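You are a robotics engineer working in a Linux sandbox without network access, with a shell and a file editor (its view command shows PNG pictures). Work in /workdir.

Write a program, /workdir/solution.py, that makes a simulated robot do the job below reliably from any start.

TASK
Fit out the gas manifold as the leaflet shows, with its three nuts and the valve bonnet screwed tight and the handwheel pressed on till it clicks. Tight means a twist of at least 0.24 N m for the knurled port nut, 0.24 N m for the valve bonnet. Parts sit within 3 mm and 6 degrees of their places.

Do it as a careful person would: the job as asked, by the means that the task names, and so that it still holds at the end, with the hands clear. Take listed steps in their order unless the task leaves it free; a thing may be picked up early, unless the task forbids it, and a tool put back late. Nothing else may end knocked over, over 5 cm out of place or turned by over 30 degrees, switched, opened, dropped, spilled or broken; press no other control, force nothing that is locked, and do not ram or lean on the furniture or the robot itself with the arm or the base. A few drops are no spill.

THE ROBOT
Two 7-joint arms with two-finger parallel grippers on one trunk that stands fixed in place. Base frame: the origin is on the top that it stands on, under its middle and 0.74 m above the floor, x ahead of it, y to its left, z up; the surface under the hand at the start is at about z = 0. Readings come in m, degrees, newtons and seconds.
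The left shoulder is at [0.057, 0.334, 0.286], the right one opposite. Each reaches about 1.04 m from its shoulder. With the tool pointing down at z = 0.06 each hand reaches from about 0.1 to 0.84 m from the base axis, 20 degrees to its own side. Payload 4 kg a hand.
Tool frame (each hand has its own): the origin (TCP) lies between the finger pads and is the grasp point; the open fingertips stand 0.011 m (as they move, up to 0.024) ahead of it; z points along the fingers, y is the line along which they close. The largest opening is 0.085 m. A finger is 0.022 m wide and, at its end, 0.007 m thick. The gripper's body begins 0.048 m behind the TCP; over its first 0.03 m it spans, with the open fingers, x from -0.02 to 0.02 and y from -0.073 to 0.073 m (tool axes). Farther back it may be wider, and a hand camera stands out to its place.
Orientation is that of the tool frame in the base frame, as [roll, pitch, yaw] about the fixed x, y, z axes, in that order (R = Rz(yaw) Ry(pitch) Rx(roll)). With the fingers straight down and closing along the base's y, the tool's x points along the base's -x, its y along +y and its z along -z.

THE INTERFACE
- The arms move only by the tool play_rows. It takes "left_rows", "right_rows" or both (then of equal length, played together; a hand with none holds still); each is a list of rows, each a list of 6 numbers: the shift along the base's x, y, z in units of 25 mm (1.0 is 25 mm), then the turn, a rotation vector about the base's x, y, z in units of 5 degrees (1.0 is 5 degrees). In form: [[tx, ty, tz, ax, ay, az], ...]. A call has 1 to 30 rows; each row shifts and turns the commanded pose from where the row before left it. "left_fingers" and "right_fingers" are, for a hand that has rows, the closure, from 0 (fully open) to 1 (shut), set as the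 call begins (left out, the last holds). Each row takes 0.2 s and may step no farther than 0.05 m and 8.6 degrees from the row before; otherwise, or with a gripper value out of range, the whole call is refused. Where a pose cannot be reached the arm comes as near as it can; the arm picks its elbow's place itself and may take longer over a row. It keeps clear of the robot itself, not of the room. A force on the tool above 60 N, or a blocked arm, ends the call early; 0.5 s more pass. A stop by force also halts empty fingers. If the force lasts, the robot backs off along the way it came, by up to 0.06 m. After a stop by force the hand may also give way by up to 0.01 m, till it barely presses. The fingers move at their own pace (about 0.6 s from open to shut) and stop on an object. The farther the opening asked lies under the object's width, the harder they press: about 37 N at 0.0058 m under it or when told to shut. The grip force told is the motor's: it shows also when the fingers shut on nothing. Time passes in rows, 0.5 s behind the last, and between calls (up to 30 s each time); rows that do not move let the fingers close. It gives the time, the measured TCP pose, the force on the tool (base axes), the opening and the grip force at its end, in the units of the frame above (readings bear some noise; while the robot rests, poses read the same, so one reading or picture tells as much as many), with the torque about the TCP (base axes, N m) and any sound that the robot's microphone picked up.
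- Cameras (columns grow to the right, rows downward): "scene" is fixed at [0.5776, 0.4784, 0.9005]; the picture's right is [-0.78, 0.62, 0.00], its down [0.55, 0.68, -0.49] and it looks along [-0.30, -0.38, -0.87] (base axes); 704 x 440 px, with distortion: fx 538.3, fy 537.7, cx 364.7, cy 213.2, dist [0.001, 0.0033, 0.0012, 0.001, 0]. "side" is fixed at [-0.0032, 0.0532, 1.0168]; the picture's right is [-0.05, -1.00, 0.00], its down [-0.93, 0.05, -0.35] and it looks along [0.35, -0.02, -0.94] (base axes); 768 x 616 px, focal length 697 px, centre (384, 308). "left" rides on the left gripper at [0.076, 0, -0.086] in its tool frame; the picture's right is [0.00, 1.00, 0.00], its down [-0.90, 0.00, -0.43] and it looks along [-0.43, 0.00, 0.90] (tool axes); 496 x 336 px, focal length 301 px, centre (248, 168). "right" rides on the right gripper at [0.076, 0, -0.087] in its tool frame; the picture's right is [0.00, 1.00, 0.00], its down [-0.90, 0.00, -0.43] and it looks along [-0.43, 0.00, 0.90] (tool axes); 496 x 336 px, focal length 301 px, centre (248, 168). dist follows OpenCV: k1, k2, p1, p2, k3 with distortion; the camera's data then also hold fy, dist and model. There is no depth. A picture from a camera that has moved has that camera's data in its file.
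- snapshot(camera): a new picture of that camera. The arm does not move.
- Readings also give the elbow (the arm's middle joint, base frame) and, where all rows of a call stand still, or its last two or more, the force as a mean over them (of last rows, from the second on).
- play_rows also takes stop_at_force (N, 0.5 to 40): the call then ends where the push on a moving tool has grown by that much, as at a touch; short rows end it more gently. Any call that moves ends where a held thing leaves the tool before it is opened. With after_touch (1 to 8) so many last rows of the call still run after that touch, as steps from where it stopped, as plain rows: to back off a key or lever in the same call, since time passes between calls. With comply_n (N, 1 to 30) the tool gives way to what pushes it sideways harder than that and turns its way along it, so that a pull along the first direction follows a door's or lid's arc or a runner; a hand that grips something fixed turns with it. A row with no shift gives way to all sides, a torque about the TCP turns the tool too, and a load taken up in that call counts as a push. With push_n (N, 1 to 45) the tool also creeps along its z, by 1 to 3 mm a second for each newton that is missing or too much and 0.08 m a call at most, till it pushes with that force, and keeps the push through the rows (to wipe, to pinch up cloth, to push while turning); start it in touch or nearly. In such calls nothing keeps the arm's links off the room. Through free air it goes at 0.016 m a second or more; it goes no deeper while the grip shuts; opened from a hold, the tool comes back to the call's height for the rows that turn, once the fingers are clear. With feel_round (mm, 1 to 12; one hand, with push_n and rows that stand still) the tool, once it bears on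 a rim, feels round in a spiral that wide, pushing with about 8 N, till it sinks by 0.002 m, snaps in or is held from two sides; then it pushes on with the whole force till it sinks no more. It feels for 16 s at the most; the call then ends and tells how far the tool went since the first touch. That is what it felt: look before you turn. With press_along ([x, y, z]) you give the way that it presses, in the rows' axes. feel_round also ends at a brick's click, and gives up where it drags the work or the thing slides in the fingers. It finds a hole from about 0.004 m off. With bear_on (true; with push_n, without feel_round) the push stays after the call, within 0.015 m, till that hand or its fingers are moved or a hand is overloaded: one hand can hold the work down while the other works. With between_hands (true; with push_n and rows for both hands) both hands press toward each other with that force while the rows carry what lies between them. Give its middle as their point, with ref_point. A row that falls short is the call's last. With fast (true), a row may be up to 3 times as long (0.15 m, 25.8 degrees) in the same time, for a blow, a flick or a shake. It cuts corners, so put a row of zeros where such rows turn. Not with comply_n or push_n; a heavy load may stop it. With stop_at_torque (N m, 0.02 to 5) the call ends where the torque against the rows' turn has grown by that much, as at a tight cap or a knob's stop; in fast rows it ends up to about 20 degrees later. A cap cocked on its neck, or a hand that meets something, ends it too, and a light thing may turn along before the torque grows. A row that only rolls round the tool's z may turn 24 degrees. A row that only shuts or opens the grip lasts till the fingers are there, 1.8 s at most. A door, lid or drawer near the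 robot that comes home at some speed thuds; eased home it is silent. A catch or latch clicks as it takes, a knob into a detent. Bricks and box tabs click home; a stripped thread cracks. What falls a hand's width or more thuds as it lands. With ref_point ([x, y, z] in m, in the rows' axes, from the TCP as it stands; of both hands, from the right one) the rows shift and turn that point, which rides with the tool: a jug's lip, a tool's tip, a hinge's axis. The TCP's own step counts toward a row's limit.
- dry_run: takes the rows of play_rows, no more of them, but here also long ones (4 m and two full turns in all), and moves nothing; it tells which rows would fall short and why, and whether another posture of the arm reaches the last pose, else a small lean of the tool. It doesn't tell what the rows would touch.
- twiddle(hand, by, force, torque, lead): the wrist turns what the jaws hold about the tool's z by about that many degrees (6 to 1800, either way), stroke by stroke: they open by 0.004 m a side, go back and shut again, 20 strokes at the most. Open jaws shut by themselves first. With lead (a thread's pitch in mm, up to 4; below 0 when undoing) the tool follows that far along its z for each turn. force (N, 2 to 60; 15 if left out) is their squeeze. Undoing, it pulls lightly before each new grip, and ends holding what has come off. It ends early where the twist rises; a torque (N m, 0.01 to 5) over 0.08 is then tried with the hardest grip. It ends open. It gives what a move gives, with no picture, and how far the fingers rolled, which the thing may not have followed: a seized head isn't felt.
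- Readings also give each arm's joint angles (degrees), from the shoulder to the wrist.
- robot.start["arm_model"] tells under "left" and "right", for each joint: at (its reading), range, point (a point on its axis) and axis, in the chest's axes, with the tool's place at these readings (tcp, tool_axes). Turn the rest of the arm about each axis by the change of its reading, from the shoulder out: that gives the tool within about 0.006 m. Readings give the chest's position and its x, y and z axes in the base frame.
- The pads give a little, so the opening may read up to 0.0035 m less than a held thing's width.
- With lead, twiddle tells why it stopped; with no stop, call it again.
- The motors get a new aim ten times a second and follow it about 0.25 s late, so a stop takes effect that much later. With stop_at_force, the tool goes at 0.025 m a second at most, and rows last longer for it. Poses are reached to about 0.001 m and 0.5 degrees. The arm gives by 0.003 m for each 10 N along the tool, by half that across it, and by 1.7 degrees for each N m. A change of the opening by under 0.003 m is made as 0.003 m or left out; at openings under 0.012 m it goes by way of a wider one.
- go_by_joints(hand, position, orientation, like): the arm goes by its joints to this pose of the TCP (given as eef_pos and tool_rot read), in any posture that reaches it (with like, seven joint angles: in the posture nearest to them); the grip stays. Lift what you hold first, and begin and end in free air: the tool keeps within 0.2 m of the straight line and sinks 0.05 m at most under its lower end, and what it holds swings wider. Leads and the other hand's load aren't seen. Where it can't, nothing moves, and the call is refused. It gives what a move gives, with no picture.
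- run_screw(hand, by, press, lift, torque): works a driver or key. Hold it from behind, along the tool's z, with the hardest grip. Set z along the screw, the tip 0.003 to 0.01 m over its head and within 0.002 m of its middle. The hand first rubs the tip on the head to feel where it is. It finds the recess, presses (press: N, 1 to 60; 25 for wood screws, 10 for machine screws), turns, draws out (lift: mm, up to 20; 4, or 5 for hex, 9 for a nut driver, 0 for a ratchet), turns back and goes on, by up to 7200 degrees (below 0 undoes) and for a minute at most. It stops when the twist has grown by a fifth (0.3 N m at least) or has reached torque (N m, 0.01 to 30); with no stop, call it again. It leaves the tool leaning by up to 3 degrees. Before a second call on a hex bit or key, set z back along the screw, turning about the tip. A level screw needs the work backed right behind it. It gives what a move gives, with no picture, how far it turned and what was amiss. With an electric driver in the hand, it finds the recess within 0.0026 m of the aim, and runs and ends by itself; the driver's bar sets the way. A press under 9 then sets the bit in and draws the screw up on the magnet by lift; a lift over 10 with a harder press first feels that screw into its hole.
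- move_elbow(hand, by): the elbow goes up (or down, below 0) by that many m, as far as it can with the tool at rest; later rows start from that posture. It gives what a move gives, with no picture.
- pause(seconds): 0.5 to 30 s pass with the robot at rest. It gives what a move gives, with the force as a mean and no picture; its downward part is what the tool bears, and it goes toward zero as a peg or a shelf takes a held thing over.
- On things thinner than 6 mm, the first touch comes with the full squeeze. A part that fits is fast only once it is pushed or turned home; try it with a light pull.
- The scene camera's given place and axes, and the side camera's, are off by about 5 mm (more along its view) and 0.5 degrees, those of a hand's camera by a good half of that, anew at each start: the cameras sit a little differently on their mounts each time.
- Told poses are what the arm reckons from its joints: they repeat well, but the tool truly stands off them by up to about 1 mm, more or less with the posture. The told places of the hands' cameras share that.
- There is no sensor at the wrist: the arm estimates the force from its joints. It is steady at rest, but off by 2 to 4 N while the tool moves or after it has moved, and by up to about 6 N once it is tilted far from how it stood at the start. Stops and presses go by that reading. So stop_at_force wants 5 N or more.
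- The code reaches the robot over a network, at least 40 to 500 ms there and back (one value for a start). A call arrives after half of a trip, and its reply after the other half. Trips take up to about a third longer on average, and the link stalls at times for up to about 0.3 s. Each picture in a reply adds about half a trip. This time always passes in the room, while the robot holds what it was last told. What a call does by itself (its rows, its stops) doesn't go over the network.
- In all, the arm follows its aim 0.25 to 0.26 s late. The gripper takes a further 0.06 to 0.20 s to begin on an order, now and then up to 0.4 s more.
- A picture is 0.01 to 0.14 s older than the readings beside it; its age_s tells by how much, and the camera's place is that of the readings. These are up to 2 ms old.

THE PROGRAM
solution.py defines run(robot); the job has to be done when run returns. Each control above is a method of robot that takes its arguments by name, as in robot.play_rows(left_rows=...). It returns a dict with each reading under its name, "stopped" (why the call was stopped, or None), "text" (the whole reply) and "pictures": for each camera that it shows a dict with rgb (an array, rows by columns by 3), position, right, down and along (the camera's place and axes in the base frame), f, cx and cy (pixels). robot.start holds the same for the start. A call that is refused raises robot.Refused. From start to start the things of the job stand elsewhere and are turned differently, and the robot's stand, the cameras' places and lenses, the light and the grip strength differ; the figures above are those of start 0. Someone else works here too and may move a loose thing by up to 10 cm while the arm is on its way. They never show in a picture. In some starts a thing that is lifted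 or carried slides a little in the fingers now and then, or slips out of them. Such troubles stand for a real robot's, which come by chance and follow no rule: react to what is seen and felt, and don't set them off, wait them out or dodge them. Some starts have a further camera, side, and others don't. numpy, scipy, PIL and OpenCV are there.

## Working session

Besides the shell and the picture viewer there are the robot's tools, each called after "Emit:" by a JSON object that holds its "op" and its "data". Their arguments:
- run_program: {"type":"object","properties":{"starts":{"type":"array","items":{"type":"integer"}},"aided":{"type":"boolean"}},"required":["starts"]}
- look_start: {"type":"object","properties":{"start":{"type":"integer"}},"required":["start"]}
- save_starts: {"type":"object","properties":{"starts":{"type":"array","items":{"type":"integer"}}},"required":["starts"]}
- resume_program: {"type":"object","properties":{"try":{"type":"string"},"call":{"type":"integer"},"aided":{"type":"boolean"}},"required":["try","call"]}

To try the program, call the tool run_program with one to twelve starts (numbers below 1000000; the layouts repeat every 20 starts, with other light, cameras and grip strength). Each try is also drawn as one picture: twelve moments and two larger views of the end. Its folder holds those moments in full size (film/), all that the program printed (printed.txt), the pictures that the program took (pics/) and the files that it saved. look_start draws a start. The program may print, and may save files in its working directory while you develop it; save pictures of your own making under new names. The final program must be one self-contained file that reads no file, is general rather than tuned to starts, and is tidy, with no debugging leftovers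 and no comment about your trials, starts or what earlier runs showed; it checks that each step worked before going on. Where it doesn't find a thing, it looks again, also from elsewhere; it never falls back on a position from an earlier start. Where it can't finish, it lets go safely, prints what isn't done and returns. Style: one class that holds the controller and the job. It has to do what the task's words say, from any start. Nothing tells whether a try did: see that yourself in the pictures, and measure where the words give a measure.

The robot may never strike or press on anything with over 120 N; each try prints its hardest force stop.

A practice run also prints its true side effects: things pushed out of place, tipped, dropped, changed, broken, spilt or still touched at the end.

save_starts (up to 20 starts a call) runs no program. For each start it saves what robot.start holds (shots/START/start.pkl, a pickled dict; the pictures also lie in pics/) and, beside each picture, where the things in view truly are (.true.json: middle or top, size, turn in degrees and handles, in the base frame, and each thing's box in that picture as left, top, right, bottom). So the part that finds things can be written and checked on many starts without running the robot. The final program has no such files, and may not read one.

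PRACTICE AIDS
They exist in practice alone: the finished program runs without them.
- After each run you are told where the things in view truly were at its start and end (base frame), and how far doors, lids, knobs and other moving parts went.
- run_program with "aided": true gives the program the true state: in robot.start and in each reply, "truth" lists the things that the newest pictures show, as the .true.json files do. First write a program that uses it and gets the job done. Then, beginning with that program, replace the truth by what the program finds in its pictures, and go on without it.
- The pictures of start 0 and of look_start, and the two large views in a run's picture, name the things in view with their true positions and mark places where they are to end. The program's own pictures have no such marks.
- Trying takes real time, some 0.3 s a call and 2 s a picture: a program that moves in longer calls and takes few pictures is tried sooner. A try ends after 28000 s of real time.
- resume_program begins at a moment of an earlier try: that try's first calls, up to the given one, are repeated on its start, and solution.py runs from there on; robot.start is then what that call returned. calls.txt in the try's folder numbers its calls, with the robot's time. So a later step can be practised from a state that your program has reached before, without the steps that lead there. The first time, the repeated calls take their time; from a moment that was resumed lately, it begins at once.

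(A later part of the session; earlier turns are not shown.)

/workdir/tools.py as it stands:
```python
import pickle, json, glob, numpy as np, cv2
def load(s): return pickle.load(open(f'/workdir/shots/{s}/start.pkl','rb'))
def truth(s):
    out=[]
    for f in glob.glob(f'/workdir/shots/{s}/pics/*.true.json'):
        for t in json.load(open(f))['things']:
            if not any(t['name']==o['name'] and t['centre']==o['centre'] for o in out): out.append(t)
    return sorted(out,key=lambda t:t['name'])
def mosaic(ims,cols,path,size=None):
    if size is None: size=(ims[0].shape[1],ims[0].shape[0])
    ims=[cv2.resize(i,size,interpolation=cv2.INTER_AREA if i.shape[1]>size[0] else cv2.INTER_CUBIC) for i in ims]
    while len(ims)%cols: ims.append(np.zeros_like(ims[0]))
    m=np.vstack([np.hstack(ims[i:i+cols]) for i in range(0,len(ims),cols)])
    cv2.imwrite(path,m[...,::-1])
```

```bash
cd /workdir; cat src/40_handle.py
```

```text
    # ------------------------------------------------------------------ picking up

    def check_hold(self, hand):
        """Raise if the part that a hand should hold has left its fingers."""
        held = self.held[hand]
        if held is not None and abs(self.opening(hand) - held.width) > 0.003:
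            self.held[hand] = None
            self.last_seen[held.kind] = self.position(hand)
            self.log("LOST", held.kind, self.position(hand), self.opening(hand))  # DEV
            raise RuntimeError(f"the {held.kind} is not in the fingers")

    @staticmethod
    def in_tool(thing, place, axes, width):
        """A thing as it is held by fingers that are width apart."""
        held = body(thing.kind, (thing.centre - place) @ axes, thing.axis @ axes)
        held.width = width
        return held

    @staticmethod
    def upright_pitch(held):
        """The tool's pitch at which a held part stands upright."""
        return np.degrees(np.arctan2(held.axis[0], -held.axis[2]))

    @staticmethod
    def headings_across(thing):
        """The headings at which the fingers close at right angles to a thing's axis."""
        facing = np.degrees(np.arctan2(thing.axis[1], thing.axis[0]))
        return np.arange(0, 360, 10) if tilt_of(thing.axis) < 1 else facing + np.array([0, 180])

    @staticmethod
    def in_base(held, place, axes):
        return body(held.kind, place + axes @ held.centre, axes @ held.axis)

    def grasp_options(self, hand, thing, point, choices, width):
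        """Grasp poses and their costs, which are infinite where a grasp is blocked or too slight.

        A choice is a heading, a pitch, and how far the point lies off the pads' middle line and
        behind the fingertips.
        """
        tip, away = tip_reach(width), READY[OTHER[hand]]
        poses = poses_placing(np.c_[choices[:, 2], 0 * choices[:, 2], tip - choices[:, 3]], point,
                              choices[:, :2])
        barrel = thing.centre + thing.shape.barrel[:, None] * thing.axis
        local = (barrel - poses[:, None, :3]) @ tool_axes(poses)
        depths = np.minimum(tip - local[..., 2], HALF_PAD - 0.0005 - np.abs(local[..., 0]))
        gripped = 0.0005 * (depths > 0.0005).sum(axis=1)
        usable = np.flatnonzero(gripped >= min(0.004, 0.0003 * len(barrel)))
        for way, opening, gap in ((poses, width, 0.0), (poses, width + 0.014, 0.0),
                                  (backed_off(poses), width + 0.014, 0.003)):
            usable = usable[self.clearance(hand, way[usable], opening, None, [thing], away) > gap]
        leeway = self.clearance(hand, shifted(poses[usable], 0.007 * UP), width + 0.02, None, [thing], away)
        costs = np.full(len(poses), np.inf)
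        lacks = (0.008 - leeway, 0.008 - gripped[usable], 3 * (0.004 - depths[usable].max(axis=1)))
        costs[usable] = (400 * np.maximum(lacks, 0).sum(axis=0) + 100 * np.abs(choices[usable, 2])
                         + np.abs(choices[usable, 1]) / 40)
        return poses, costs

    def can_carry(self, hand, thing, grasp, held, goals):
        """Whether there is a way to a grasp on a thing, and from it to one of the goals."""
        away = READY[OTHER[hand]]
        return (len(goals) > 0
                and self.route(hand, self.aim[hand], backed_off(grasp), held.width + 0.014, None, (), away)
                and any(self.route(hand, shifted(grasp, LIFT * UP), goal, held.width, held, [thing], away)
                        for goal in goals))

    def seating_poses(self, hand, held, port):
        """The poses at all headings that hold a part upright on its port, with their clearances."""
        angles = combinations(range(0, 360, 15), [self.upright_pitch(held)])
        poses = poses_placing(held.centre, np.r_[self.port(port).centre[:2], held.shape.rest], angles)
        away = READY[OTHER[hand]]
        return poses, np.minimum(self.clearance(hand, poses, held.width, other_at=away) + 0.001,
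                                 self.clearance(hand, poses, held.width + 0.012, None, self.stack(port), away))

    def fitting_grasp(self, thing, port, steepest):
        """A hand and pose that take a part so that it can go straight on its port, or None."""
        form, width = thing.shape, 2 * thing.shape.radius
        pinch = form.pinch
        if tilt_of(thing.axis) < 1:
            pinch = max(pinch, self.floor_height(thing.centre) + 0.0002 - thing.centre[2])
        choices = combinations(self.headings_across(thing), range(-steepest, steepest + 1, 5), (0.0,),
                               (0.0, -0.0015, -0.003, -0.0045))
        options = []
        for rank, hand in enumerate(self.hands_for(thing.centre)):
            poses, costs = self.grasp_options(hand, thing, thing.centre + pinch * thing.axis, choices, width)
            axes = thing.axis @ tool_axes(poses)
            after = np.abs(np.degrees(np.arctan2(axes[:, 0], -axes[:, 2])))
            costs += (self.effort(hand, poses) + rank - 1000 * choices[:, 3]
                      + (after + np.abs(choices[:, 1])) / 4)
            costs[after > steepest + 1] = np.inf
            options += [(costs[index], hand, poses[index]) for index in costs.argsort()[:20]]
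        for cost, hand, pose in sorted(options, key=lambda option: option[0]):
            if np.isfinite(cost):
                held = self.in_tool(thing, pose[:3], tool_axes(pose), width)
                seated, gaps = self.seating_poses(hand, held, port)
                above = shifted(seated[gaps > 0], (0.06 - form.foot) * UP)
                if len(above) > 2 and self.can_carry(hand, thing, pose, held, above[::len(above) // 3]):
                    self.log("grasp", hand, pose, self.upright_pitch(held), cost)  # DEV
                    return hand, pose
        return None

    def pick(self, hand, thing, pose, width):
        """Grasp a part at a pose, after a last look at it, and lift it clear."""
        self.use(hand)
        self.set_fingers(hand, width + 0.014)
        back = -BACK_OFF * tool_axes(pose)[:, 2]
        if not self.travel(hand, shifted(pose, back)):
            raise RuntimeError(f"there is no way to the {thing.kind}")
        view = self.snap(hand)
        again = self.relocate([view], thing, 0.003, [thing.stand] if thing.stand else [])
        self.log("  last look", again.centre - thing.centre, again.score, view.tcp - self.aim[hand][:3])  # DEV
        self.last_seen[thing.kind] = thing.centre
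        if again.score < 0.42 * thing.score:
            raise RuntimeError(f"the {thing.kind} is no longer where it was seen")
        self.take_up_pose(hand)
        pose = np.r_[pose[:3] + again.centre - thing.centre, self.aim[hand][3], pose[4]]
        self.go(hand, shifted(pose, back * 0.8))
        if not self.play(hand, [pose], step=0.004, stop_at_force=8.0):
            if np.linalg.norm(self.aim[hand][:3] - pose[:3]) > 0.003:
                self.go(hand, shifted(pose, back))
                raise RuntimeError(f"the fingers met something on the way to the {thing.kind}")
        self.set_fingers(hand, width - 0.006)
        self.log("  gripped", self.opening(hand), self.position(hand) - pose[:3])  # DEV
        if abs(self.opening(hand) - width) > 0.003:
            self.set_fingers(hand, max(self.opening(hand), width) + 0.014)
            self.go(hand, shifted(pose, back))
            raise RuntimeError(f"the fingers missed the {thing.kind}")
        held = self.held[hand] = self.in_tool(again, self.position(hand), tool_axes(pose),
                                              self.opening(hand))
        held.centre[1] = 0.0
        self.forget(thing)
        self.go(hand, shifted(pose, LIFT * UP), step=0.012)
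        self.check_hold(hand)
        self.log("  lifted", held.centre, self.check_held(hand))  # DEV

    def measure_held(self, hand, view):
        """See how the part sits in the fingers now; gives its body in the base frame."""
        self.check_hold(hand)
        held = self.held[hand]
        expected = self.in_base(held, view.tcp, view.tool)
        pivot = expected.centre + (held.shape.pinch + held.shape.top) / 2 * expected.axis
        fits = []
        for swing, slide in ((0, 4), (0, 16), *((swing, 10) for swing in (-4, 4, -10, 10, -20, 20, -36, 36))):
            turn = about(view.tool[:, 1], swing)
            guess = body(held.kind, pivot + turn @ (expected.centre - pivot), turn @ expected.axis)
            slides = np.outer(np.arange(-slide, slide + 0.1, 0.5) / 1000, view.tool[:, 2])
            guess.centre += self.best_shift([view], [guess], slides)[0]
            fits.append(self.refine([view], guess, (0.0005, 0.0005, 0.002),
                                    (0.3, 6.0 if swing else 1.0, 0.3), (), view.tool))
        found = max(fits, key=lambda fit: fit.score + 0.1 * (fit is fits[0]))
        if found.score < FAIR_SCORE:
            found = expected
        seen = self.in_tool(found, view.tcp, view.tool, held.width)
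        self.log("  held", seen.centre, seen.axis, "was", held.centre, [round(float(f.score), 2) for f in fits], self.check_held(hand))  # DEV
        held.centre, held.axis = seen.centre, seen.axis
        return found

    # ------------------------------------------------------------------ setting down

    def free_spots(self, hand, near, without):
        """Bare places on the board where a hand can pick from straight above, nearest first."""
        spots = self.kit_point(combinations(np.arange(-0.16, 0.081, 0.04),
                                            np.arange(-0.32, 0.321, 0.04), (BOARD[1][2],)))
        above = poses_placing((0, 0, 0.03), spots, np.tile((90.0 * SIDE[hand], 0.0), (len(spots), 1)))
        round_about = spots[:, None] + grid(0.04, 0.02, (0.008,))
        spots = spots[(self.room(round_about, without).min(axis=1) > 0.0075)
                      & (self.clearance(hand, above, 0.06, None, without, READY[OTHER[hand]]) > 0.005)]
        return spots[apart(spots, near).argsort()]

    def resting_poses(self, hand, held, pitch, spots, without=()):
        """Clear poses with this pitch that hold a part over one of the spots, the best first."""
        choices = combinations(range(len(spots)), range(0, 360, 20))
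        level = np.r_[0, 0, 0, 0, pitch]
        axes, fingers = tool_axes(level), tool_balls(held.width)
        height = max(resting_height(held.shape, tilt_of(axes @ held.axis)),
                     ((held.centre - fingers[:, :3]) @ axes[2] + fingers[:, 3]).max())
        places = spots[choices[:, 0].astype(int)] + (height + 0.001) * UP
        poses = poses_placing(held.centre, places, np.c_[choices[:, 1], np.full(len(choices), pitch)])
        away = READY[OTHER[hand]]
        poses = poses[self.clearance(hand, poses, held.width, None, without, away) > 0.0005]
        for way in (backed_off, lambda poses: shifted(poses, 0.03 * UP)):
            poses = poses[self.clearance(hand, way(poses), held.width + 0.014, None, without, away) > 0.012]
        cost = self.effort(hand, poses)
        if len(poses) and tilt_of(axes @ held.axis) > 45:
            cost -= 4 * self.ways_to_raise(poses[:, :3] + tool_axes(poses) @ held.centre,
                                           tool_axes(poses) @ held.axis, without)
        return shifted(poses[cost.argsort()], 0.025 * UP)

    def ways_to_raise(self, centres, axes, without):
        """For each way that a part might lie: how many steep grasps could reach it from its top."""
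        facing = np.degrees(np.arctan2(axes[:, 1], axes[:, 0]))
        count = 0
        for hand, (turn, pitch) in itertools.product(SIDE, ((0, 50), (180, -35))):
            poses = poses_placing((0, 0, 0.035), centres, np.c_[facing + turn, np.full(len(axes), pitch)])
            count += np.minimum(*(self.clearance(hand, way, 0.04, None, without, READY[OTHER[hand]])
                                  for way in (poses, backed_off(poses)))) > 0.005
        return count

    def set_down(self, hand, pitches):
        """Put the held part on a free spot of the board, with the tool at one of the pitches."""
        held = self.held[hand]
        spots = self.free_spots(hand, self.aim[hand][:3], ())
        if not any(self.travel(hand, pose) for pitch in pitches for some in (spots[:8], spots[8:])
                   for pose in self.resting_poses(hand, held, pitch, some)[:24:4]):
            raise RuntimeError(f"there is no place to put the {held.kind} down")
        seen = self.measure_held(hand, self.snap(hand))
        lowest = min(seen.centre[2] - resting_height(held.shape, tilt_of(seen.axis)), self.lowest(hand))
        self.touch_down(hand, lowest - self.floor_height(seen.centre) - 0.0003)
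        left = self.let_go(hand)
        if left.kind in TUBES.values() and tilt_of(left.axis) < 5:
            place = np.r_[left.centre[:2], BOARD[1][2] + resting_height(left.shape, 0)]
            left = body(left.kind, place, stand=body("bare spot", place))
        self.loose.append(left)

    def empty_hands(self):
        """Put down whatever is held: standing if that can be done, or else lying."""
        for hand, held in self.held.items():
            if held is not None:
                self.check_hold(hand)
                pitches = self.upright_pitch(held) + np.array([0, 90, -90, 180, -180])
                self.set_down(hand, [*pitches[np.abs(pitches) < 61], 0])

    def lowest(self, hand):
        centres, radii = arm_balls(hand, self.aim[hand][None], self.opening(hand))
        return (centres[0, :, 2] - radii).min()

    def let_go(self, hand):
        """Open the fingers and draw them away; gives the body of the part as it was left."""
        self.check_hold(hand)
        pose, held = self.aim[hand], self.held[hand]
        left = self.in_base(held, pose[:3], tool_axes(pose))
        left.score = 1.0
        self.held[hand] = None
        self.last_seen[held.kind] = left.centre
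        self.set_fingers(hand, held.width + 0.012)
        self.go(hand, backed_off(pose), step=0.012)
        return left

    def turning_plans(self, hand, thing):
        """Ways to grasp a part and set it down again, standing or lying, each with its cost."""
        form, tilt = thing.shape, tilt_of(thing.axis)
        steady = min(0.6 * np.degrees(np.arctan2(form.radius, -form.foot)), 25)
        grips = [(self.headings_across(thing), 2 * form.radius)]
        if abs(tilt - 90) < 8 and form.top - form.foot < 0.03:
            grips.append((grips[0][0] + 90, form.top - form.foot))
        spots_on_pad = combinations((-0.006, 0.0, 0.006) if tilt < 1 else np.linspace(-0.009, 0.009, 7),
                                    np.linspace(-0.005, 0.007, 7))
        for headings, width in grips:
            choices = np.array([(*angles, *spot) for angles in combinations(headings, PITCHES)
                                for spot in spots_on_pad])
            poses, costs = self.grasp_options(hand, thing, thing.centre + form.barrel.mean() * thing.axis,
                                              choices, width)
            axes = tool_axes(poses)
            centres = ((thing.centre - poses[:, None, :3]) @ axes)[:, 0]
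            for pitch in PITCHES:
                up = tool_axes(np.r_[0, 0, 0, 0, pitch])[2]
                after = np.degrees(np.arccos(np.clip(thing.axis @ axes @ up, -1, 1)))
                corner = tip_reach(width) * up[2] - HALF_PAD * abs(up[0])
                drop = np.maximum(centres @ up - resting_height(form, after) - corner + 0.001, 0)
                stands = (after < steady) & (thing.kind not in TUBES.values())
                total = costs + 700 * drop + abs(pitch) / 40 + np.select(
                    [drop > 0.003, stands, np.abs(after - 90) < 6, after > 170],
                    [np.inf, 2 * after / steady, 20, 30], np.inf)
                best = total.reshape(-1, len(spots_on_pad)).argmin(axis=1)
                for index in best + len(spots_on_pad) * np.arange(len(best)):
                    if np.isfinite(total[index]):
                        yield SimpleNamespace(cost=total[index], hand=hand, pose=poses[index],
                                              width=width, pitch=pitch, stands=stands[index])

    def turning_plan(self, thing):
        """The best way to take a part to a free spot, standing if possible; None if there is none."""
        hands = self.hands_for(thing.centre)
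        spots = {hand: self.free_spots(hand, thing.centre, [thing])[::3] for hand in hands}
        plans = sorted((plan for hand in hands for plan in self.turning_plans(hand, thing)),
                       key=lambda plan: plan.cost + 1.5 * hands.index(plan.hand))
        for stands in (True, False):
            for plan in [plan for plan in plans if plan.stands == stands][:30]:
                held = self.in_tool(thing, plan.pose[:3], tool_axes(plan.pose), plan.width)
                goals = self.resting_poses(plan.hand, held, plan.pitch, spots[plan.hand], [thing])
                if self.can_carry(plan.hand, thing, plan.pose, held, goals[:12:4]):
                    self.log("turning plan", vars(plan), held.centre)  # DEV
                    return plan
        return None

    def fetch(self, kind, port):
        """Get a part of a kind into a hand so that it can be held upright; gives that hand."""
        near = self.port(port).centre
        for _ in range(5):
            thing = self.locate(kind, near)
            grasp = self.fitting_grasp(thing, port, 20)
            plan = None if grasp else self.turning_plan(thing)
            if not grasp and not (plan and plan.stands):
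                grasp = self.fitting_grasp(thing, port, 55)
            if grasp:
                self.pick(grasp[0], thing, grasp[1], 2 * thing.shape.radius)
                return grasp[0]
            if not plan:
                raise RuntimeError(f"no grasp was found for the {kind}")
            self.pick(plan.hand, thing, plan.pose, plan.width)
            self.set_down(plan.hand, [plan.pitch])
            near = self.last_seen[kind]
        raise RuntimeError(f"the {kind} could not be stood upright")
```

```bash
cd /workdir; cat src/50_job.py; cat build.py dev.py x4.py
```

```text
    # ------------------------------------------------------------------ fitting

    def bring_to(self, hand, port):
        """Carry the held part to just above what it goes on; gives the pose that would seat it."""
        stack, held = self.stack(port), self.held[hand]
        guide = max(stack, key=lambda thing: thing.centre[2] + thing.shape.top)
        entry = guide.centre + guide.shape.top * UP
        rise = entry[2] - held.shape.foot - held.shape.rest
        seated, gaps = self.seating_poses(hand, held, port)
        back = -tool_axes(seated)[..., 0] * (1, 1, 0)
        for share in (0.3, 0.6, 1.0):
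            aside = shifted(seated, (rise + 0.018) * UP + 0.04 * share * back)
            gaps = np.minimum(gaps, self.clearance(hand, aside, held.width, held) - 0.002)
        cost = self.effort(hand, aside) - 400 * np.minimum(gaps, 0.012)
        if not any(gaps[index] > 0 and self.travel(hand, aside[index]) for index in cost.argsort()):
            raise RuntimeError(f"there is no way to the {port} port")
        view = self.snap(hand)
        seen = self.measure_held(hand, view)
        found = self.relocate([view], guide, 0.003, [*(t for t in stack if t is not guide), seen])
        self.log("  guide", guide.kind, found.centre - guide.centre, found.score)  # DEV
        if found.score > FAIR_SCORE:
            entry = entry + found.centre - guide.centre
        self.take_up_pose(hand)
        above = poses_placing(held.centre + held.shape.foot * held.axis, entry + 0.004 * UP,
                              np.r_[self.aim[hand][3], self.upright_pitch(held)])
        self.go(hand, np.r_[above[:2], max(above[2], self.aim[hand][2]), above[3:]], above, step=0.012)
        self.line_up(hand, above[:3])
        self.log("  above", self.position(hand) - above[:3], self.check_line(hand, port))  # DEV
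        return shifted(above, -(rise + 0.004) * UP)

    def insert(self, hand, port):
        """Lower the held part into its place and let go of it."""
        kind = self.held[hand].kind
        for _ in range(3):
            seated = self.bring_to(hand, port)
            start = self.aim[hand]
            if self.lower(hand, seated):
                break
            self.go(hand, np.r_[self.aim[hand][:2], start[2] + 0.008, start[3:]], step=0.008)
        else:
            self.stack(port)[-1].checked = False
            raise RuntimeError(f"the {kind} does not go into place at the {port} port")
        left = self.let_go(hand)
        self.fitted[port].append(body(kind, np.r_[left.centre[:2], left.shape.rest]))

    def lower(self, hand, seated):
        """Go down to the pose that seats the held part, feeling for the way; True once there."""
        def short():
            return self.position(hand)[2] - seated[2]

        kind = self.held[hand].kind
        if kind == "ring":
            self.touch_down(hand, self.lowest(hand) - PORT_TOP - 0.001)
            self.line_up(hand, seated[:3])
            self.log("  down", self.check_line(hand, None))  # DEV
            return True
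        self.touch_down(hand, short() + 0.002)
        self.log("  down", short(), self.reading[hand + "_wrist_force"], self.check_line(hand, None))  # DEV
        if kind in TUBES.values() and short() > 0.03:
            if not self.hop_round(hand):
                return False
            self.touch_down(hand, short() + 0.002)
        self.check_hold(hand)
        if short() > 0.003:
            self.feel_round(hand)
            self.touch_down(hand, max(short(), 0) + 0.002)
            self.log("  felt", short(), self.check_line(hand, None))  # DEV
        return short() < 0.003

    def hop_round(self, hand):
        """Try a tube at places round about, lifting it between them: rubbing would tip the ferrule."""
        clear = shifted(self.aim[hand], 0.004 * UP)
        for hop in HOPS @ tool_axes(np.r_[clear[:4], 0])[:, :2].T:
            self.go(hand, np.r_[self.aim[hand][:2], clear[2:]], shifted(clear, hop))
            self.line_up(hand, clear[:3] + hop)
            stopped = self.touch_down(hand, 0.012, 6.0, 0.0015)
            self.log("  hop", hop, stopped, self.position(hand) - clear[:3], self.check_line(hand, None))  # DEV
            if self.position(hand)[2] < clear[2] - 0.0085:
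                return True
        return False

    def feel_round(self, hand):
        self.command("play_rows", **{hand + "_rows": [STILL] * 3}, push_n=10.0, feel_round=3.0,
                     press_along=[0.0, 0.0, -1.0])
        self.log("  feel", str(self.reading["stopped"])[:80])  # DEV
        self.take_up_pose(hand)
        self.check_hold(hand)

    def press_on(self, hand, thing):
        """Push the handwheel down its stem with the shut fingertips, and listen for the click."""
        above = np.r_[thing.centre[:2], thing.centre[2] + thing.shape.top + tip_reach(0.0) + 0.01,
                      self.aim[hand][3], 0]
        self.set_fingers(hand, 0.0)
        if not self.travel(hand, above):
            raise RuntimeError("there is no way to the handwheel")
        self.touch_down(hand, 0.036, 34.0)
        thing.clicked = any(sound in self.reading["text"] for sound in ("snap", "click"))
        self.go(hand, shifted(above, 0.02 * UP), step=0.012)

    def screw_tight(self, hand, thing):
        """Run a nut or the bonnet down its thread and tighten it with a measured twist."""
        form, width = thing.shape, 2 * thing.shape.radius
        pose = np.r_[thing.centre[:2], form.seat + form.foot - 0.002 + tip_reach(width), 0, 0]
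        pose[3] = SIDE[hand] * posture(hand, pose)[0][6] + STROKE / 2
        self.set_fingers(hand, width + 0.012)
        if not self.travel(hand, shifted(pose, BACK_OFF * UP)):
            raise RuntimeError(f"there is no way to the {thing.kind}")
        pose[3] = self.aim[hand][3]
        self.go(hand, shifted(pose, (thing.centre[2] - form.seat) * UP), step=0.004, stop_at_force=8.0)
        twist = 0.0
        for _ in range(9):
            if thing.centre[2] > form.seat:
                self.stroke(hand, thing, pose)
            else:
                twist = self.tighten(hand, thing, pose)
                if twist >= TIGHT:
                    break
                if twist < TIGHT * 0.6:
                    self.stroke(hand, thing, pose)
        self.go(hand, shifted(self.aim[hand], BACK_OFF * UP), step=0.012)
        if twist < TIGHT:
            raise RuntimeError(f"the {thing.kind} does not get tight")

    def roll_to(self, hand, heading):
        return self.play(hand, [np.r_[self.aim[hand][:3], heading, self.aim[hand][4]]], turn=22.0)

    def stroke(self, hand, thing, pose):
        """Turn a threaded part by one full roll of the wrist, in a light grip that slips at the end."""
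        form, width = thing.shape, 2 * thing.shape.radius
        self.roll_to(hand, pose[3])
        self.go(hand, shifted(pose, (thing.centre[2] - form.seat) * UP))
        self.line_up(hand, pose[:3])
        self.set_fingers(hand, width - 0.002)
        self.roll_to(hand, pose[3] - STROKE)
        self.log("  stroke", self.position(hand), self.reading[hand + "_wrist_force"], self.reading[hand + "_torque"][2], self.reading[hand + "_grip_force"], self.reading[hand + "_joint angles"], self.check_line(hand, None, thing))  # DEV
        self.set_fingers(hand, width + 0.012)
        thing.centre[2] = max(form.seat, thing.centre[2] - (form.rest - form.seat) * STROKE / THREAD_TURN)

    def tighten(self, hand, thing, pose):
        """A slow turn with the hardest grip, which slips at a safe twist; gives the twist reached."""
        def twists(steps):
            for _ in range(steps):
                self.play(hand, [self.aim[hand] - (0, 0, 0, 5, 0)])
                yield self.reading[hand + "_torque"][2]

        width = 2 * thing.shape.radius
        self.roll_to(hand, pose[3] - STROKE + 70)
        self.line_up(hand, pose[:3])
        free = list(twists(3))
        self.set_fingers(hand, width - 0.008)
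        gripped = list(twists(8))
        self.set_fingers(hand, width + 0.012)
        self.log("  tighten", free, gripped, self.check_line(hand, None, thing))  # DEV
        return np.mean(sorted(gripped)[-3:]) - np.mean(free)

    def verify(self, hand, port):
        """Look at the part last put on a port; gives whether it shows, and whether it sits right."""
        *beneath, thing = self.stack(port)
        kind, slants, reach, tilt_limit = thing.kind, (20, 35), 0.004, 6.0
        if kind == "ring":  # its outline merges with its mirror image in the bore
            kind, slants, reach, tilt_limit = "ring's hole", (12, 20), 0.002, 13.0
        expected = body(kind, np.r_[beneath[0].centre[:2], thing.shape.seat])
        self.set_fingers(hand, FULL_OPENING)
        views = []
        for slant in slants:
            views.append(self.look(hand, expected.centre + thing.shape.top * UP / 2, 0.17, slant, views))
        shift = self.best_shift(views, [expected], grid(reach, 0.0005, np.arange(-4, 8) * 0.001), beneath)[0]
        found = self.refine(views, body(kind, expected.centre + shift), 0.002, 0.6 * tilt_limit, beneath)
        aside, high = (found.centre - expected.centre) * (1, 1, 0), found.centre[2] - thing.shape.seat
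        self.log("verify", thing.kind, port, aside[:2], high, tilt_of(found.axis), found.score, self.check(found))  # DEV
        shows = found.score > (GOOD_SCORE if thing.kind == "ring" else FAIR_SCORE)
        if not (shows and abs(high) < 0.0026 and tilt_of(found.axis) < tilt_limit
                and np.linalg.norm(aside) < (0.0025 if kind == "ferrule" else reach + 0.0015)):
            return shows, False
        thing.centre = expected.centre
        if kind in THREADED:  # the manifold slides a little while they are turned
            self.kit_origin = self.kit_origin + aside
            for part in itertools.chain(*self.fitted.values()):
                part.centre = part.centre + aside
        return True, True

    def square_up(self, hand, port, take_off=False):
        """Close the fingers on the part last put on a port, from two sides in turn, to centre it.

        Over a ring they slide on the port's rim and sweep in whatever of it stands out.  With
        take_off they lift the part off the port instead.  Gives whether they met it.
        """
        seat, *_, thing = self.stack(port)
        width = 2 * thing.shape.radius
        if thing.kind == "ring":
            tips, wide, narrow = PORT_TOP - 0.0025, width + 0.003, width - 0.005
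        else:
            tips = max(thing.centre[2] + thing.shape.pinch, PORT_TOP + 0.001)
            wide, narrow = width + 0.016, width - 0.003
        pose = np.r_[seat.centre[:2], tips + tip_reach(width), self.aim[hand][3], 0]
        self.set_fingers(hand, wide)
        for _ in range(2):
            pose[3] += SIDE[hand] * np.copysign(90, posture(hand, pose)[0][6])
            if not self.travel(hand, shifted(pose, BACK_OFF * UP)):
                raise RuntimeError(f"there is no way to the {port} port")
            self.line_up(hand, pose[:3])
            self.touch_down(hand, self.position(hand)[2] - pose[2])
            self.set_fingers(hand, narrow)
            met = self.opening(hand) > width - 0.0015
            self.log("  square up", met, self.opening(hand), self.position(hand) - pose[:3], self.reading[hand + "_wrist_force"], self.check_line(hand, None, thing))  # DEV
            if met and take_off:
                self.held[hand] = self.in_tool(thing, self.position(hand), tool_axes(pose), self.opening(hand))
                self.go(hand, shifted(self.aim[hand], BACK_OFF * UP), step=0.003, stop_at_force=8.0)
                break
            if met:
                self.touch_down(hand, 0.004)
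            self.set_fingers(hand, wide)
            self.go(hand, shifted(self.aim[hand], BACK_OFF * UP), step=0.012)
        return met

    def fit(self, kind, port):
        """Carry out one step of the leaflet, or go on with it where it was left."""
        stack = self.fitted[port]
        self.empty_hands()
        if not stack or stack[-1].kind != kind:
            self.insert(self.fetch(kind, port), port)
        hand, thing = self.in_use, stack[-1]
        for last in (False, False, True):
            if kind == "ring":
                self.square_up(hand, port)
            elif kind in THREADED:
                self.screw_tight(hand, thing)
            elif kind == "handwheel" and not thing.clicked:
                self.press_on(hand, thing)
            there, sits_right = self.verify(hand, port)
            thing.checked = sits_right and (thing.clicked or kind != "handwheel")
            if thing.checked:
                return
            take_off = last and not (sits_right or thing.clicked or kind in (*THREADED, "ring"))
            if kind != "ring":
                there = self.square_up(hand, port, take_off)
            if take_off or not there:
                self.last_seen[kind] = stack.pop().centre
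                break
        raise RuntimeError(f"the {kind} does not sit right at the {port} port")

    def to_do(self):
        return [(kind, port) for kind, port in STEPS
                if not any(thing.kind == kind and thing.checked for thing in self.fitted[port])]

    def recover(self):
        """After a failed step: bring both hands into free air and put down what is held."""
        for hand in SIDE:
            if self.clearance(hand, self.aim[hand][None], self.opening(hand), self.held[hand])[0] < 0.01:
                self.play(hand, [shifted(self.aim[hand], 0.04 * UP)], step=0.004, stop_at_force=15.0)
        with contextlib.suppress(RuntimeError):
            self.empty_hands()

    def attempt(self, action, *arguments):
        """Try something once; True if it worked.  Raises only when it has failed many times."""
        try:
            action(*arguments)
        except RuntimeError as trouble:
            self.log("TROUBLE", trouble)  # DEV
            self.recover()
            self.failures[action.__name__, arguments] += 1
            if self.failures[action.__name__, arguments] >= TRIES:
                raise
            return False
        return True

    def prepare(self):
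        for hand in SIDE:
            self.make_ready(hand)
        self.find_manifold()
        frames = [self.calibrate(hand) for hand in SIDE]
        self.kit_origin, self.kit_yaw = (np.mean(values, axis=0) for values in zip(*frames))

    def take_inventory(self):
        self.read_stores()
        self.survey(SCATTERED, self.kit_point((-0.2, 0.45, 0)))

    def run(self):
        try:
            for action in (self.prepare, self.take_inventory):
                while not self.attempt(action):
                    continue
            while self.to_do():
                self.log("STEP", self.to_do()[0])  # DEV
                self.attempt(self.fit, *self.to_do()[0])
        except RuntimeError as trouble:
            print(f"Stopped: {trouble}.")
            print("Not done:", ", ".join(f"{kind} at {port}" for kind, port in self.to_do()))
        else:
            print("The manifold is fitted out.")
        for hand in SIDE:
            if not self.attempt(self.park, hand):
                self.attempt(self.park, hand)


def run(robot):
    ManifoldJob(robot).run()
import sys,glob
src=''.join(open(f).read() for f in sorted(glob.glob('/workdir/src/*.py')))
if len(sys.argv)>1 and sys.argv[1]=='final':
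    src=''.join(l for l in src.splitlines(True) if not l.rstrip().endswith('# DEV'))
else:
    src+=open('/workdir/dev.py').read()
    if len(sys.argv)>1 and sys.argv[1]=='resume':
        import pickle
        with open(glob.glob(f'/workdir/runs/{sys.argv[2]}*/states.pkl')[0],'rb') as f:
            while True:
                st=pickle.load(f)
                if st[0]==int(sys.argv[3]): break
        src+=f'_STATE={pickle.dumps(st)!r}\n'
    elif len(sys.argv)>1: src+=open(sys.argv[1]).read()
compile(src,'solution.py','exec')
open('/workdir/solution.py','w').write(src); print(len(src.splitlines()),'lines')


# ---- development wrapper: logs only, the truth is never given to the job
import pickle, time, traceback, re as _re
np.set_printoptions(precision=4, suppress=True, linewidth=250)
_NAMES = {"ring's hole": 'ring', 'ring': 'ring', 'ferrule': 'ferrule', 'copper pipe': 'copper', 'ceramic tube': 'ceramic', 'blanking rod': 'rod', 'nut': 'nut', 'poppet': 'poppet', 'bonnet': 'bonnet', 'handwheel': 'handwheel', 'port': 'manifold', 'vent': 'manifold'}
class _Spy:
    def __init__(s, robot):
        s.r = robot; s.start = robot.start if 'left_eef_pos' in robot.start else robot.pause(seconds=0.5); s.Refused = robot.Refused; s.truth = robot.start.get('truth') or []; s.n = 0; s.t = 0; s.tn = 0
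    def __getattr__(s, name):
        def call(**k):
            s.n += 1
            r = getattr(s.r, name)(**k)
            s.t = r.get('time', s.t)
            if r.get('truth'): s.truth = r['truth']; s.tn = s.n
            heard = [l for l in r['text'].split('\n') if 'heard' in l]
            if r['stopped'] or heard:
                with open('log.txt', 'a') as f: print(f'   [{s.n} {name}]', str(r['stopped'])[:110], heard, file=f)
            return r
        return call
def _log(self, *a):
    if a[0] == 'STEP':
        with open('states.pkl', 'ab') as f: pickle.dump((self.robot.n, {k: v for k, v in self.__dict__.items() if k not in ('robot', 'reading', 'prepare', 'take_inventory')}), f)
    t = ' '.join(str(x) for x in a)
    t = _re.sub(r'np\.(float|int)\d+\(([^)]*)\)', r'\2', t)
    t = _re.sub(r'(\d\.\d{4})\d+', r'\1', t)
    with open('log.txt', 'a') as f: print(f'{self.robot.n} p{len(_VIEWS)} {self.robot.t:.0f}s', _re.sub(' +', ' ', t), file=f)
_VIEWS = []
def _keep(self, view, picture):
    ok, png = cv2.imencode('.jpg', picture['rgb'], [cv2.IMWRITE_JPEG_QUALITY, 97, cv2.IMWRITE_JPEG_SAMPLING_FACTOR, cv2.IMWRITE_JPEG_SAMPLING_FACTOR_444])
    _VIEWS.append(1)
    with open('views.pkl', 'ab') as f:
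        pickle.dump(dict(n=self.robot.n, hand=view.hand, pic={k: v for k, v in picture.items() if k != 'rgb'}, jpg=png, opening=view.opening, tcp=view.tcp, truth=self.robot.truth,
            state=dict(mount=self.mount, white=self.white, kit_origin=self.kit_origin, kit_yaw=self.kit_yaw, aim=self.aim,
                 loose=[(t.kind, t.centre, t.axis, t.stand and (t.stand.kind, t.stand.centre), t.score) for t in self.loose], fitted={p: [(t.kind, t.centre) for t in v] for p, v in self.fitted.items()},
                 held={h: v and (v.kind, v.centre, v.axis, v.width) for h, v in self.held.items()})), f)
def _near(self, kind, p):
    c = [t for t in self.robot.truth if _NAMES[kind] in t['name']]
    return min(c, key=lambda t: np.linalg.norm(np.array(t['centre']) - p)) if c else None
def _check(self, thing):
    t = _near(self, thing.kind, thing.centre)
    return '' if t is None else f"| TRUE {t['centre']} tilt {t.get('tilt')} err {((thing.centre - t['centre']) * 1000).round(1)}"
def _check_held(self, hand):
    t = _near(self, self.held[hand].kind, self.position(hand))
    return '' if t is None else f"| TRUE held {(t['centre'] - self.position(hand)) @ self.orientation(hand)} tilt {t.get('tilt')} age {self.robot.n - self.robot.tn}"
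def _check_line(self, hand, port, thing=None):
    t = _near(self, (thing or self.held[hand]).kind, self.position(hand))
    return '' if t is None else f"| TRUE {t['centre']} tilt {t.get('tilt')} yaw {t['yaw']} age {self.robot.n - self.robot.tn}"
ManifoldJob.log, ManifoldJob.keep, ManifoldJob.check, ManifoldJob.check_held, ManifoldJob.check_line = _log, _keep, _check, _check_held, _check_line
def run(robot):
    job = ManifoldJob(_Spy(robot))
    if '_STATE' in globals():
        job.robot.n, state = pickle.loads(_STATE); job.__dict__.update(state)
        job.prepare = job.take_inventory = lambda: None
        job.reading = job.robot.pause(seconds=0.5)
        for t in job.loose + sum(job.fitted.values(), []): t.shape = SHAPES[t.kind]
        for k, v in ManifoldJob(job.robot).__dict__.items(): job.__dict__.setdefault(k, v)
    try: job.run()
    except Exception:
        job.log(traceback.format_exc()); raise
    job.log('END cpu', time.process_time())

# fault injection: the fingers drop what they carry
_plain_command = ManifoldJob.command
_DROPS = {}
def _dropping(self, control, **k):
    if not _DROPS:
        _DROPS['rng'] = np.random.default_rng(int(abs(sum(self.robot.start['left_joint angles'])) * 1000 + self.robot.start['pictures']['left']['rgb'].sum() % 1000))
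        kinds = ['ring', 'ferrule', 'copper pipe', 'ceramic tube', 'blanking rod', 'nut', 'poppet', 'bonnet', 'handwheel']
        _DROPS['todo'] = list(_DROPS['rng'].choice(kinds, 4, replace=False)); self.log('WILL DROP', _DROPS['todo'])
    for hand in SIDE:
        held, rows = self.held[hand], k.get(hand + '_rows')
        if control == 'play_rows' and held is not None and rows and held.kind in _DROPS['todo'] and len(k) == 1 and np.abs(rows).max() > 0.2:
            if _DROPS['rng'].random() < 0.4:
                _DROPS['todo'].remove(held.kind); n = _DROPS['rng'].integers(1, len(rows) + 1)
                _plain_command(self, control, **{hand + '_rows': rows[:n]})
                for w in (0.008, -0.006):
                    r = _plain_command(self, control, **{hand + '_rows': [STILL] * 3, hand + '_fingers': float(1 - (held.width + w) / FULL_OPENING)})
                self.log('INJECT drop', held.kind, self.position(hand))
                self.reading = dict(r, stopped='the held thing left the tool'); return self.reading
    return _plain_command(self, control, **k)
ManifoldJob.command = _dropping
```

```bash
cd /workdir; cat seg.sh pics.py off.py; ./seg.sh 022_start29 180 235 230
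```

```text
#!/bin/bash
# seg.sh RUN FROM TO [width]
awk -v a=$2 -v b=$3 '{n=$1; if ($1 ~ /^\[/) n=substr($1,2)} n+0>=a && n+0<=b' runs/$1/log.txt | grep -v " steel \| resolve \| elbow \|s survey \| stored \| wound \| ready " | sed 's/array//g; s/np.True_/T/; s/np.False_/F/; s/stopped in row/row/; s/the force on the tool changed by as much as was asked.*/force/; s/; the commanded pose.*//; s/ age 0//; s/\([ [(-]\)0\./\1./g' | cut -c1-${4:-200}
# python pics.py RUN COLS p1 p2 ... (numbers as in the log's pN)
from off import *
R=records(sys.argv[1]); ims=[]
for a in sys.argv[3:]:
    for i in (range(int(a.split('-')[0]),int(a.split('-')[1])+1) if '-' in a else [int(a)]):
        im=cv2.imdecode(R[i-1]['jpg'],1); cv2.putText(im,str(i),(4,16),0,0.55,(255,255,0),2); ims.append(im)
c=int(sys.argv[2]); w=min(1488//c,992); mosaic(ims,c,'tmp/a.png',(w,w*336//496))
from tools import *
import sys,time,types,copy
np.set_printoptions(precision=4,suppress=True,linewidth=200)
exec(compile(''.join(open(f).read() for f in sorted(glob.glob('/workdir/src/*.py'))),'joined','exec'))
ManifoldJob.log=lambda s,*a: print(*a) if s.verbose else None
for n in ('keep','check','check_held','check_line'): setattr(ManifoldJob,n,lambda s,*a:'')
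def records(run):
    out=[]
    with open(sorted(glob.glob(f'/workdir/runs/{run}*/views.pkl'),key=len)[0],'rb') as f:
        while True:
            try: out.append(pickle.load(f))
            except EOFError: return out
def job(rec,verbose=True):
    j=ManifoldJob.__new__(ManifoldJob); s=copy.deepcopy(rec['state']); j.verbose=verbose
    for k in ('mount','white','kit_origin','kit_yaw','aim'): setattr(j,k,s[k])
    j.loose=[]
    for k,c,a,st,sc in s['loose']:
        j.loose.append(body(k,c,a,st and body(*st))); j.loose[-1].score=sc
    j.fitted={p:[body(*t) for t in v] for p,v in s['fitted'].items()}
    j.held={}
    for h,v in s['held'].items():
        j.held[h]=v and body(*v[:3])
        if v: j.held[h].width=v[3]
    j.reading={h+'_opening':rec['opening'] if h==rec['hand'] else 0.085 for h in SIDE}; j.last_seen={}; j.searches=0
    return j
def view(j,rec):
    pic=dict(rec['pic'],rgb=cv2.imdecode(rec['jpg'],1))
    tcp=np.array(pic['position'])-np.array([pic[k] for k in ('right','down','along')]).T@CAMERA_AXES@CAMERA_PLACE
    j.robot=types.SimpleNamespace(snapshot=lambda camera:{'pictures':{camera:pic}}); j.reading[rec['hand']+'_eef_pos']=rec.get('tcp',tcp); j.reading[rec['hand']+'_opening']=rec['opening']
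    return j.snap(rec['hand'])
def overlay(j,view,things,size=80,k=4,centre=None):
    u,v=j.project(view,things[0].centre if centre is None else centre); u,v=int(u),int(v)
    im=cv2.getRectSubPix(np.clip(view.raw,0,255).astype(np.uint8),(size+1,size+1),(u,v)); im=cv2.resize(im,None,fx=k,fy=k,interpolation=cv2.INTER_CUBIC)
    for t in things:
        P,_,_,o=j.contour(t,view.place); s=j.in_sight(view,P)
        for q,oo in zip(j.project(view,P[s]),o[s]):
            x,y=((q-(u,v)+size/2+0.5)*k-0.5).round().astype(int)
            if 0<=x<im.shape[1]-1 and 0<=y<im.shape[0]-1: im[y:y+2,x:x+2]=(255,0,255) if oo else (0,255,255)
    return im
def full(j,view,things=(),boxes=(),text=''):
    im=np.clip(view.raw,0,255).astype(np.uint8).copy()
    P=[j.contour(t,view.place)[0] for t in things]
    for b in boxes:
        lo,hi=np.array(b); c=np.array([[lo[0],lo[1]],[lo[0],hi[1]],[hi[0],hi[1]],[hi[0],lo[1]],[lo[0],lo[1]]])
        P+=[j.kit_point(np.c_[np.linspace(c[i],c[i+1],90),np.full(90,hi[2])]) for i in range(4)]
    for p in P:
        for x,y in j.project(view,p[j.in_sight(view,p,1)]).round().astype(int): im[y,x]=(255,0,255)
    cv2.putText(im,str(text),(4,16),0,0.55,(255,255,0),2)
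    return im
def rectify(j,view,c,half=0.02,n=320):
    g=np.linspace(-half,half,n); P=np.stack(np.meshgrid(g,g,indexing='ij')+(np.zeros((n,n)),),-1)+c
    return cv2.remap(view.raw,j.project(view,P).astype(np.float32),None,cv2.INTER_CUBIC)
183 p50 347s inspected ring [.3653 .1955 .0167] 27.5585 [ .1462 -.4389 .8865] .6546 | TRUE [.366, .195, .016] tilt 28 err [-.7 .5 .7]
183 p50 347s grasp left [ .3662 .1928 .0382 -71.573 10. ] -17.5585 15.0273
189 p51 364s  last look [ .0003 -.0008 . ] .7851 [ .0006 -.0006 . ]
192 p51 370s  gripped .014 [-.0003 .0001 .0003]
194 p51 373s TROUBLE the fingers missed the ring
194 p51 373s STEP ('ring', 'BLANK')
202 p54 387s inspected ring [.3651 .1927 .012 ] 5.1091e-05 [-. -. 1.] .6984 | TRUE [.365, .193, .012] tilt 0 err [ .1 -.3 -. ]
202 p54 387s grasp left [ .3651 .1927 .0347 300. . ] 1.4599e-05 5.6391
205 p55 394s  last look [.0005 .0005 . ] .6646 [.0005 .0005 .0003]
208 p55 400s  gripped .0128 [ .0006 -.0009 -.0003]
210 p55 402s TROUBLE the fingers missed the ring
210 p55 402s STEP ('ring', 'BLANK')
217 p58 415s inspected ring [.366 .1923 .0119] 5.7615e-05 [-. -. 1.] .7039 | TRUE [.366, .193, .012] tilt 0 err [ . -.7 -.1]
217 p58 415s grasp left [ .366 .1923 .0347 300. . ] -1.2331e-05 4.3309
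220 p59 420s  last look [. .0002 . ] .6850 [-.0003 .0004 -.0001]
223 p59 426s  gripped .014 [ .0003 -.0003 -.0002]
225 p59 429s TROUBLE the fingers missed the ring
225 p59 429s STEP ('ring', 'BLANK')
232 p62 441s inspected ring [.3659 .1924 .0118] 5.5344e-05 [-. -. 1.] .7144 | TRUE [.366, .193, .012] tilt 0 err [-.1 -.6 -.2]
232 p62 441s grasp left [ .3659 .1924 .0347 300. . ] -4.3121e-05 4.3487
235 p63 447s  last look [-.0002 .0005 . ] .6765 [-.0001 .0004 -.0007]
```

```bash
cd /workdir; ./seg.sh 022_start32 312 400 230
```

```text
314 p81 519s inspected ceramic tube [.4598 .2695 .0489] 8.3813e-05 [ . -. 1.] .3007 | TRUE [.46, .372, .049] tilt 0 err [ -.2 -102.5 -.1]
314 p81 519s grasp left [ .4598 .2695 .0856 240. . ] 3.3917e-05 .8156
317 p82 523s  last look [-.0003 -.0003 -. ] .2103 [-.0004 .0007 -.0006]
320 p82 528s  gripped .0061 [-.0002 -.0005 .0004]
322 p82 531s TROUBLE the fingers missed the ceramic tube
322 p82 531s STEP ('ceramic tube', 'PROBE')
325 p83 534s inspected ceramic tube [.4631 .2706 .0489] .0001 [ . -. 1.] .2716 | TRUE [.46, .372, .049] tilt 0 err [ 3.1 -101.4 -.1]
325 p83 534s grasp left [ .4631 .2706 .0856 230. . ] 9.3220e-05 1.0663
328 p84 538s  last look [-.0023 -.0007 -. ] .1995 [-.0003 .0001 -.0006]
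331 p84 544s  gripped .0048 [-.0002 .0002 .0001]
333 p84 546s TROUBLE the fingers missed the ceramic tube
333 p84 546s STEP ('ceramic tube', 'PROBE')
336 p85 550s inspected ceramic tube [.4634 .2702 .0489] .0002 [ . -. 1.] .2585 | TRUE [.46, .372, .049] tilt 0 err [ 3.4 -101.8 -.1]
336 p85 550s grasp left [ .4634 .2702 .0856 230. . ] .0001 1.0582
339 p86 554s  last look [-.0028 -.0005 -. ] .2057 [-.0004 .0003 -. ]
342 p86 559s  gripped .0048 [-.0003 -.0003 .0003]
344 p86 562s TROUBLE the fingers missed the ceramic tube
344 p86 562s STEP ('ceramic tube', 'PROBE')
347 p87 566s inspected ceramic tube [.4636 .2707 .0489] .0002 [. . 1.] .2480 | TRUE [.46, .372, .049] tilt 0 err [ 3.6 -101.3 -.1]
350 p88 569s inspected ceramic tube [.4584 .3715 .0489] .0001 [-. . 1.] .7286 | TRUE [.46, .372, .049] tilt 0 err [-1.6 -.5 -.1]
350 p88 569s grasp left [ .4584 .3715 .0856 250. . ] -4.9876e-06 1.0003
353 p89 573s  last look [ .0006 -.0005 -. ] .6837 [-.0001 -.0002 -.0011]
356 p89 578s  gripped .012 [.0002 . .0005]
357 p89 580s  lifted [-.0001 . .0372] | TRUE held [.001 .0008 .0372] tilt 0
359 p90 585s  held [-.0003 .0003 .0381] [-.0218 -.0048 -.9998] was [-.0001 . .0372] [.6, .6, .62, .58, .46, .53, .42, .44, .45, .42] | TRUE held [.0011 .0005 .0373] tilt 0
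359 p90 585s  guide ferrule [-.0003 -.0004 . ] .5970
361 p90 589s  above [-. -.0004 .0002] | TRUE [.416, .07, .153] tilt 1 yaw -145.0
362 p90 592s  down -.0008 [-2.7, -2.3, 2.9] | TRUE [.416, .07, .111] tilt 1 yaw -145.0
369 p92 602s verify ceramic tube PROBE [-.0005 .0001] .0008 .3749 .6858 | TRUE [.415, .07, .111] tilt 0 err [-.8 .4 .8]
369 p92 602s STEP ('blanking rod', 'BLANK')
372 p93 606s inspected blanking rod [.4592 .3202 .0489] 8.6100e-05 [. . 1.] .4176 | TRUE [.46, .32, .049] tilt 0 err [-.8 .2 -.1]
372 p93 606s grasp left [ .4592 .3202 .0856 280. . ] 6.1866e-05 1.3732
376 p94 611s  last look [-.0004 . -. ] .4763 [ .0002 -.0009 .0003]
379 p94 617s  gripped .0115 [ .0001 .0002 -.0006]
380 p94 619s  lifted [-.0002 . .0361] | TRUE held [-.0005 .0003 .0358] tilt 0
   [381 play_rows] row 11 (left hand): the held thing left the tool
381 p94 622s  play short left [ .3867 -.0378 .2023 225. .0001] [.3837 .1706 .2099] True [] [41.0, 13.7, 18.1, 110.7, -4.9, 56.3, -94.3]
381 p94 622s LOST blanking rod [.3837 .1706 .2099] .0048
381 p94 622s TROUBLE the blanking rod is not in the fingers
381 p94 622s STEP ('blanking rod', 'BLANK')
388 p97 630s inspected blanking rod [.4574 .3671 .0489] 9.1341e-05 [-. . 1.] .1501 | TRUE [.406, .215, .049] tilt 0 err [ 51.4 152.1 -.1]
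399 p102 644s inspect: nothing at blanking rod [.4705 .4054 .03 ]
```

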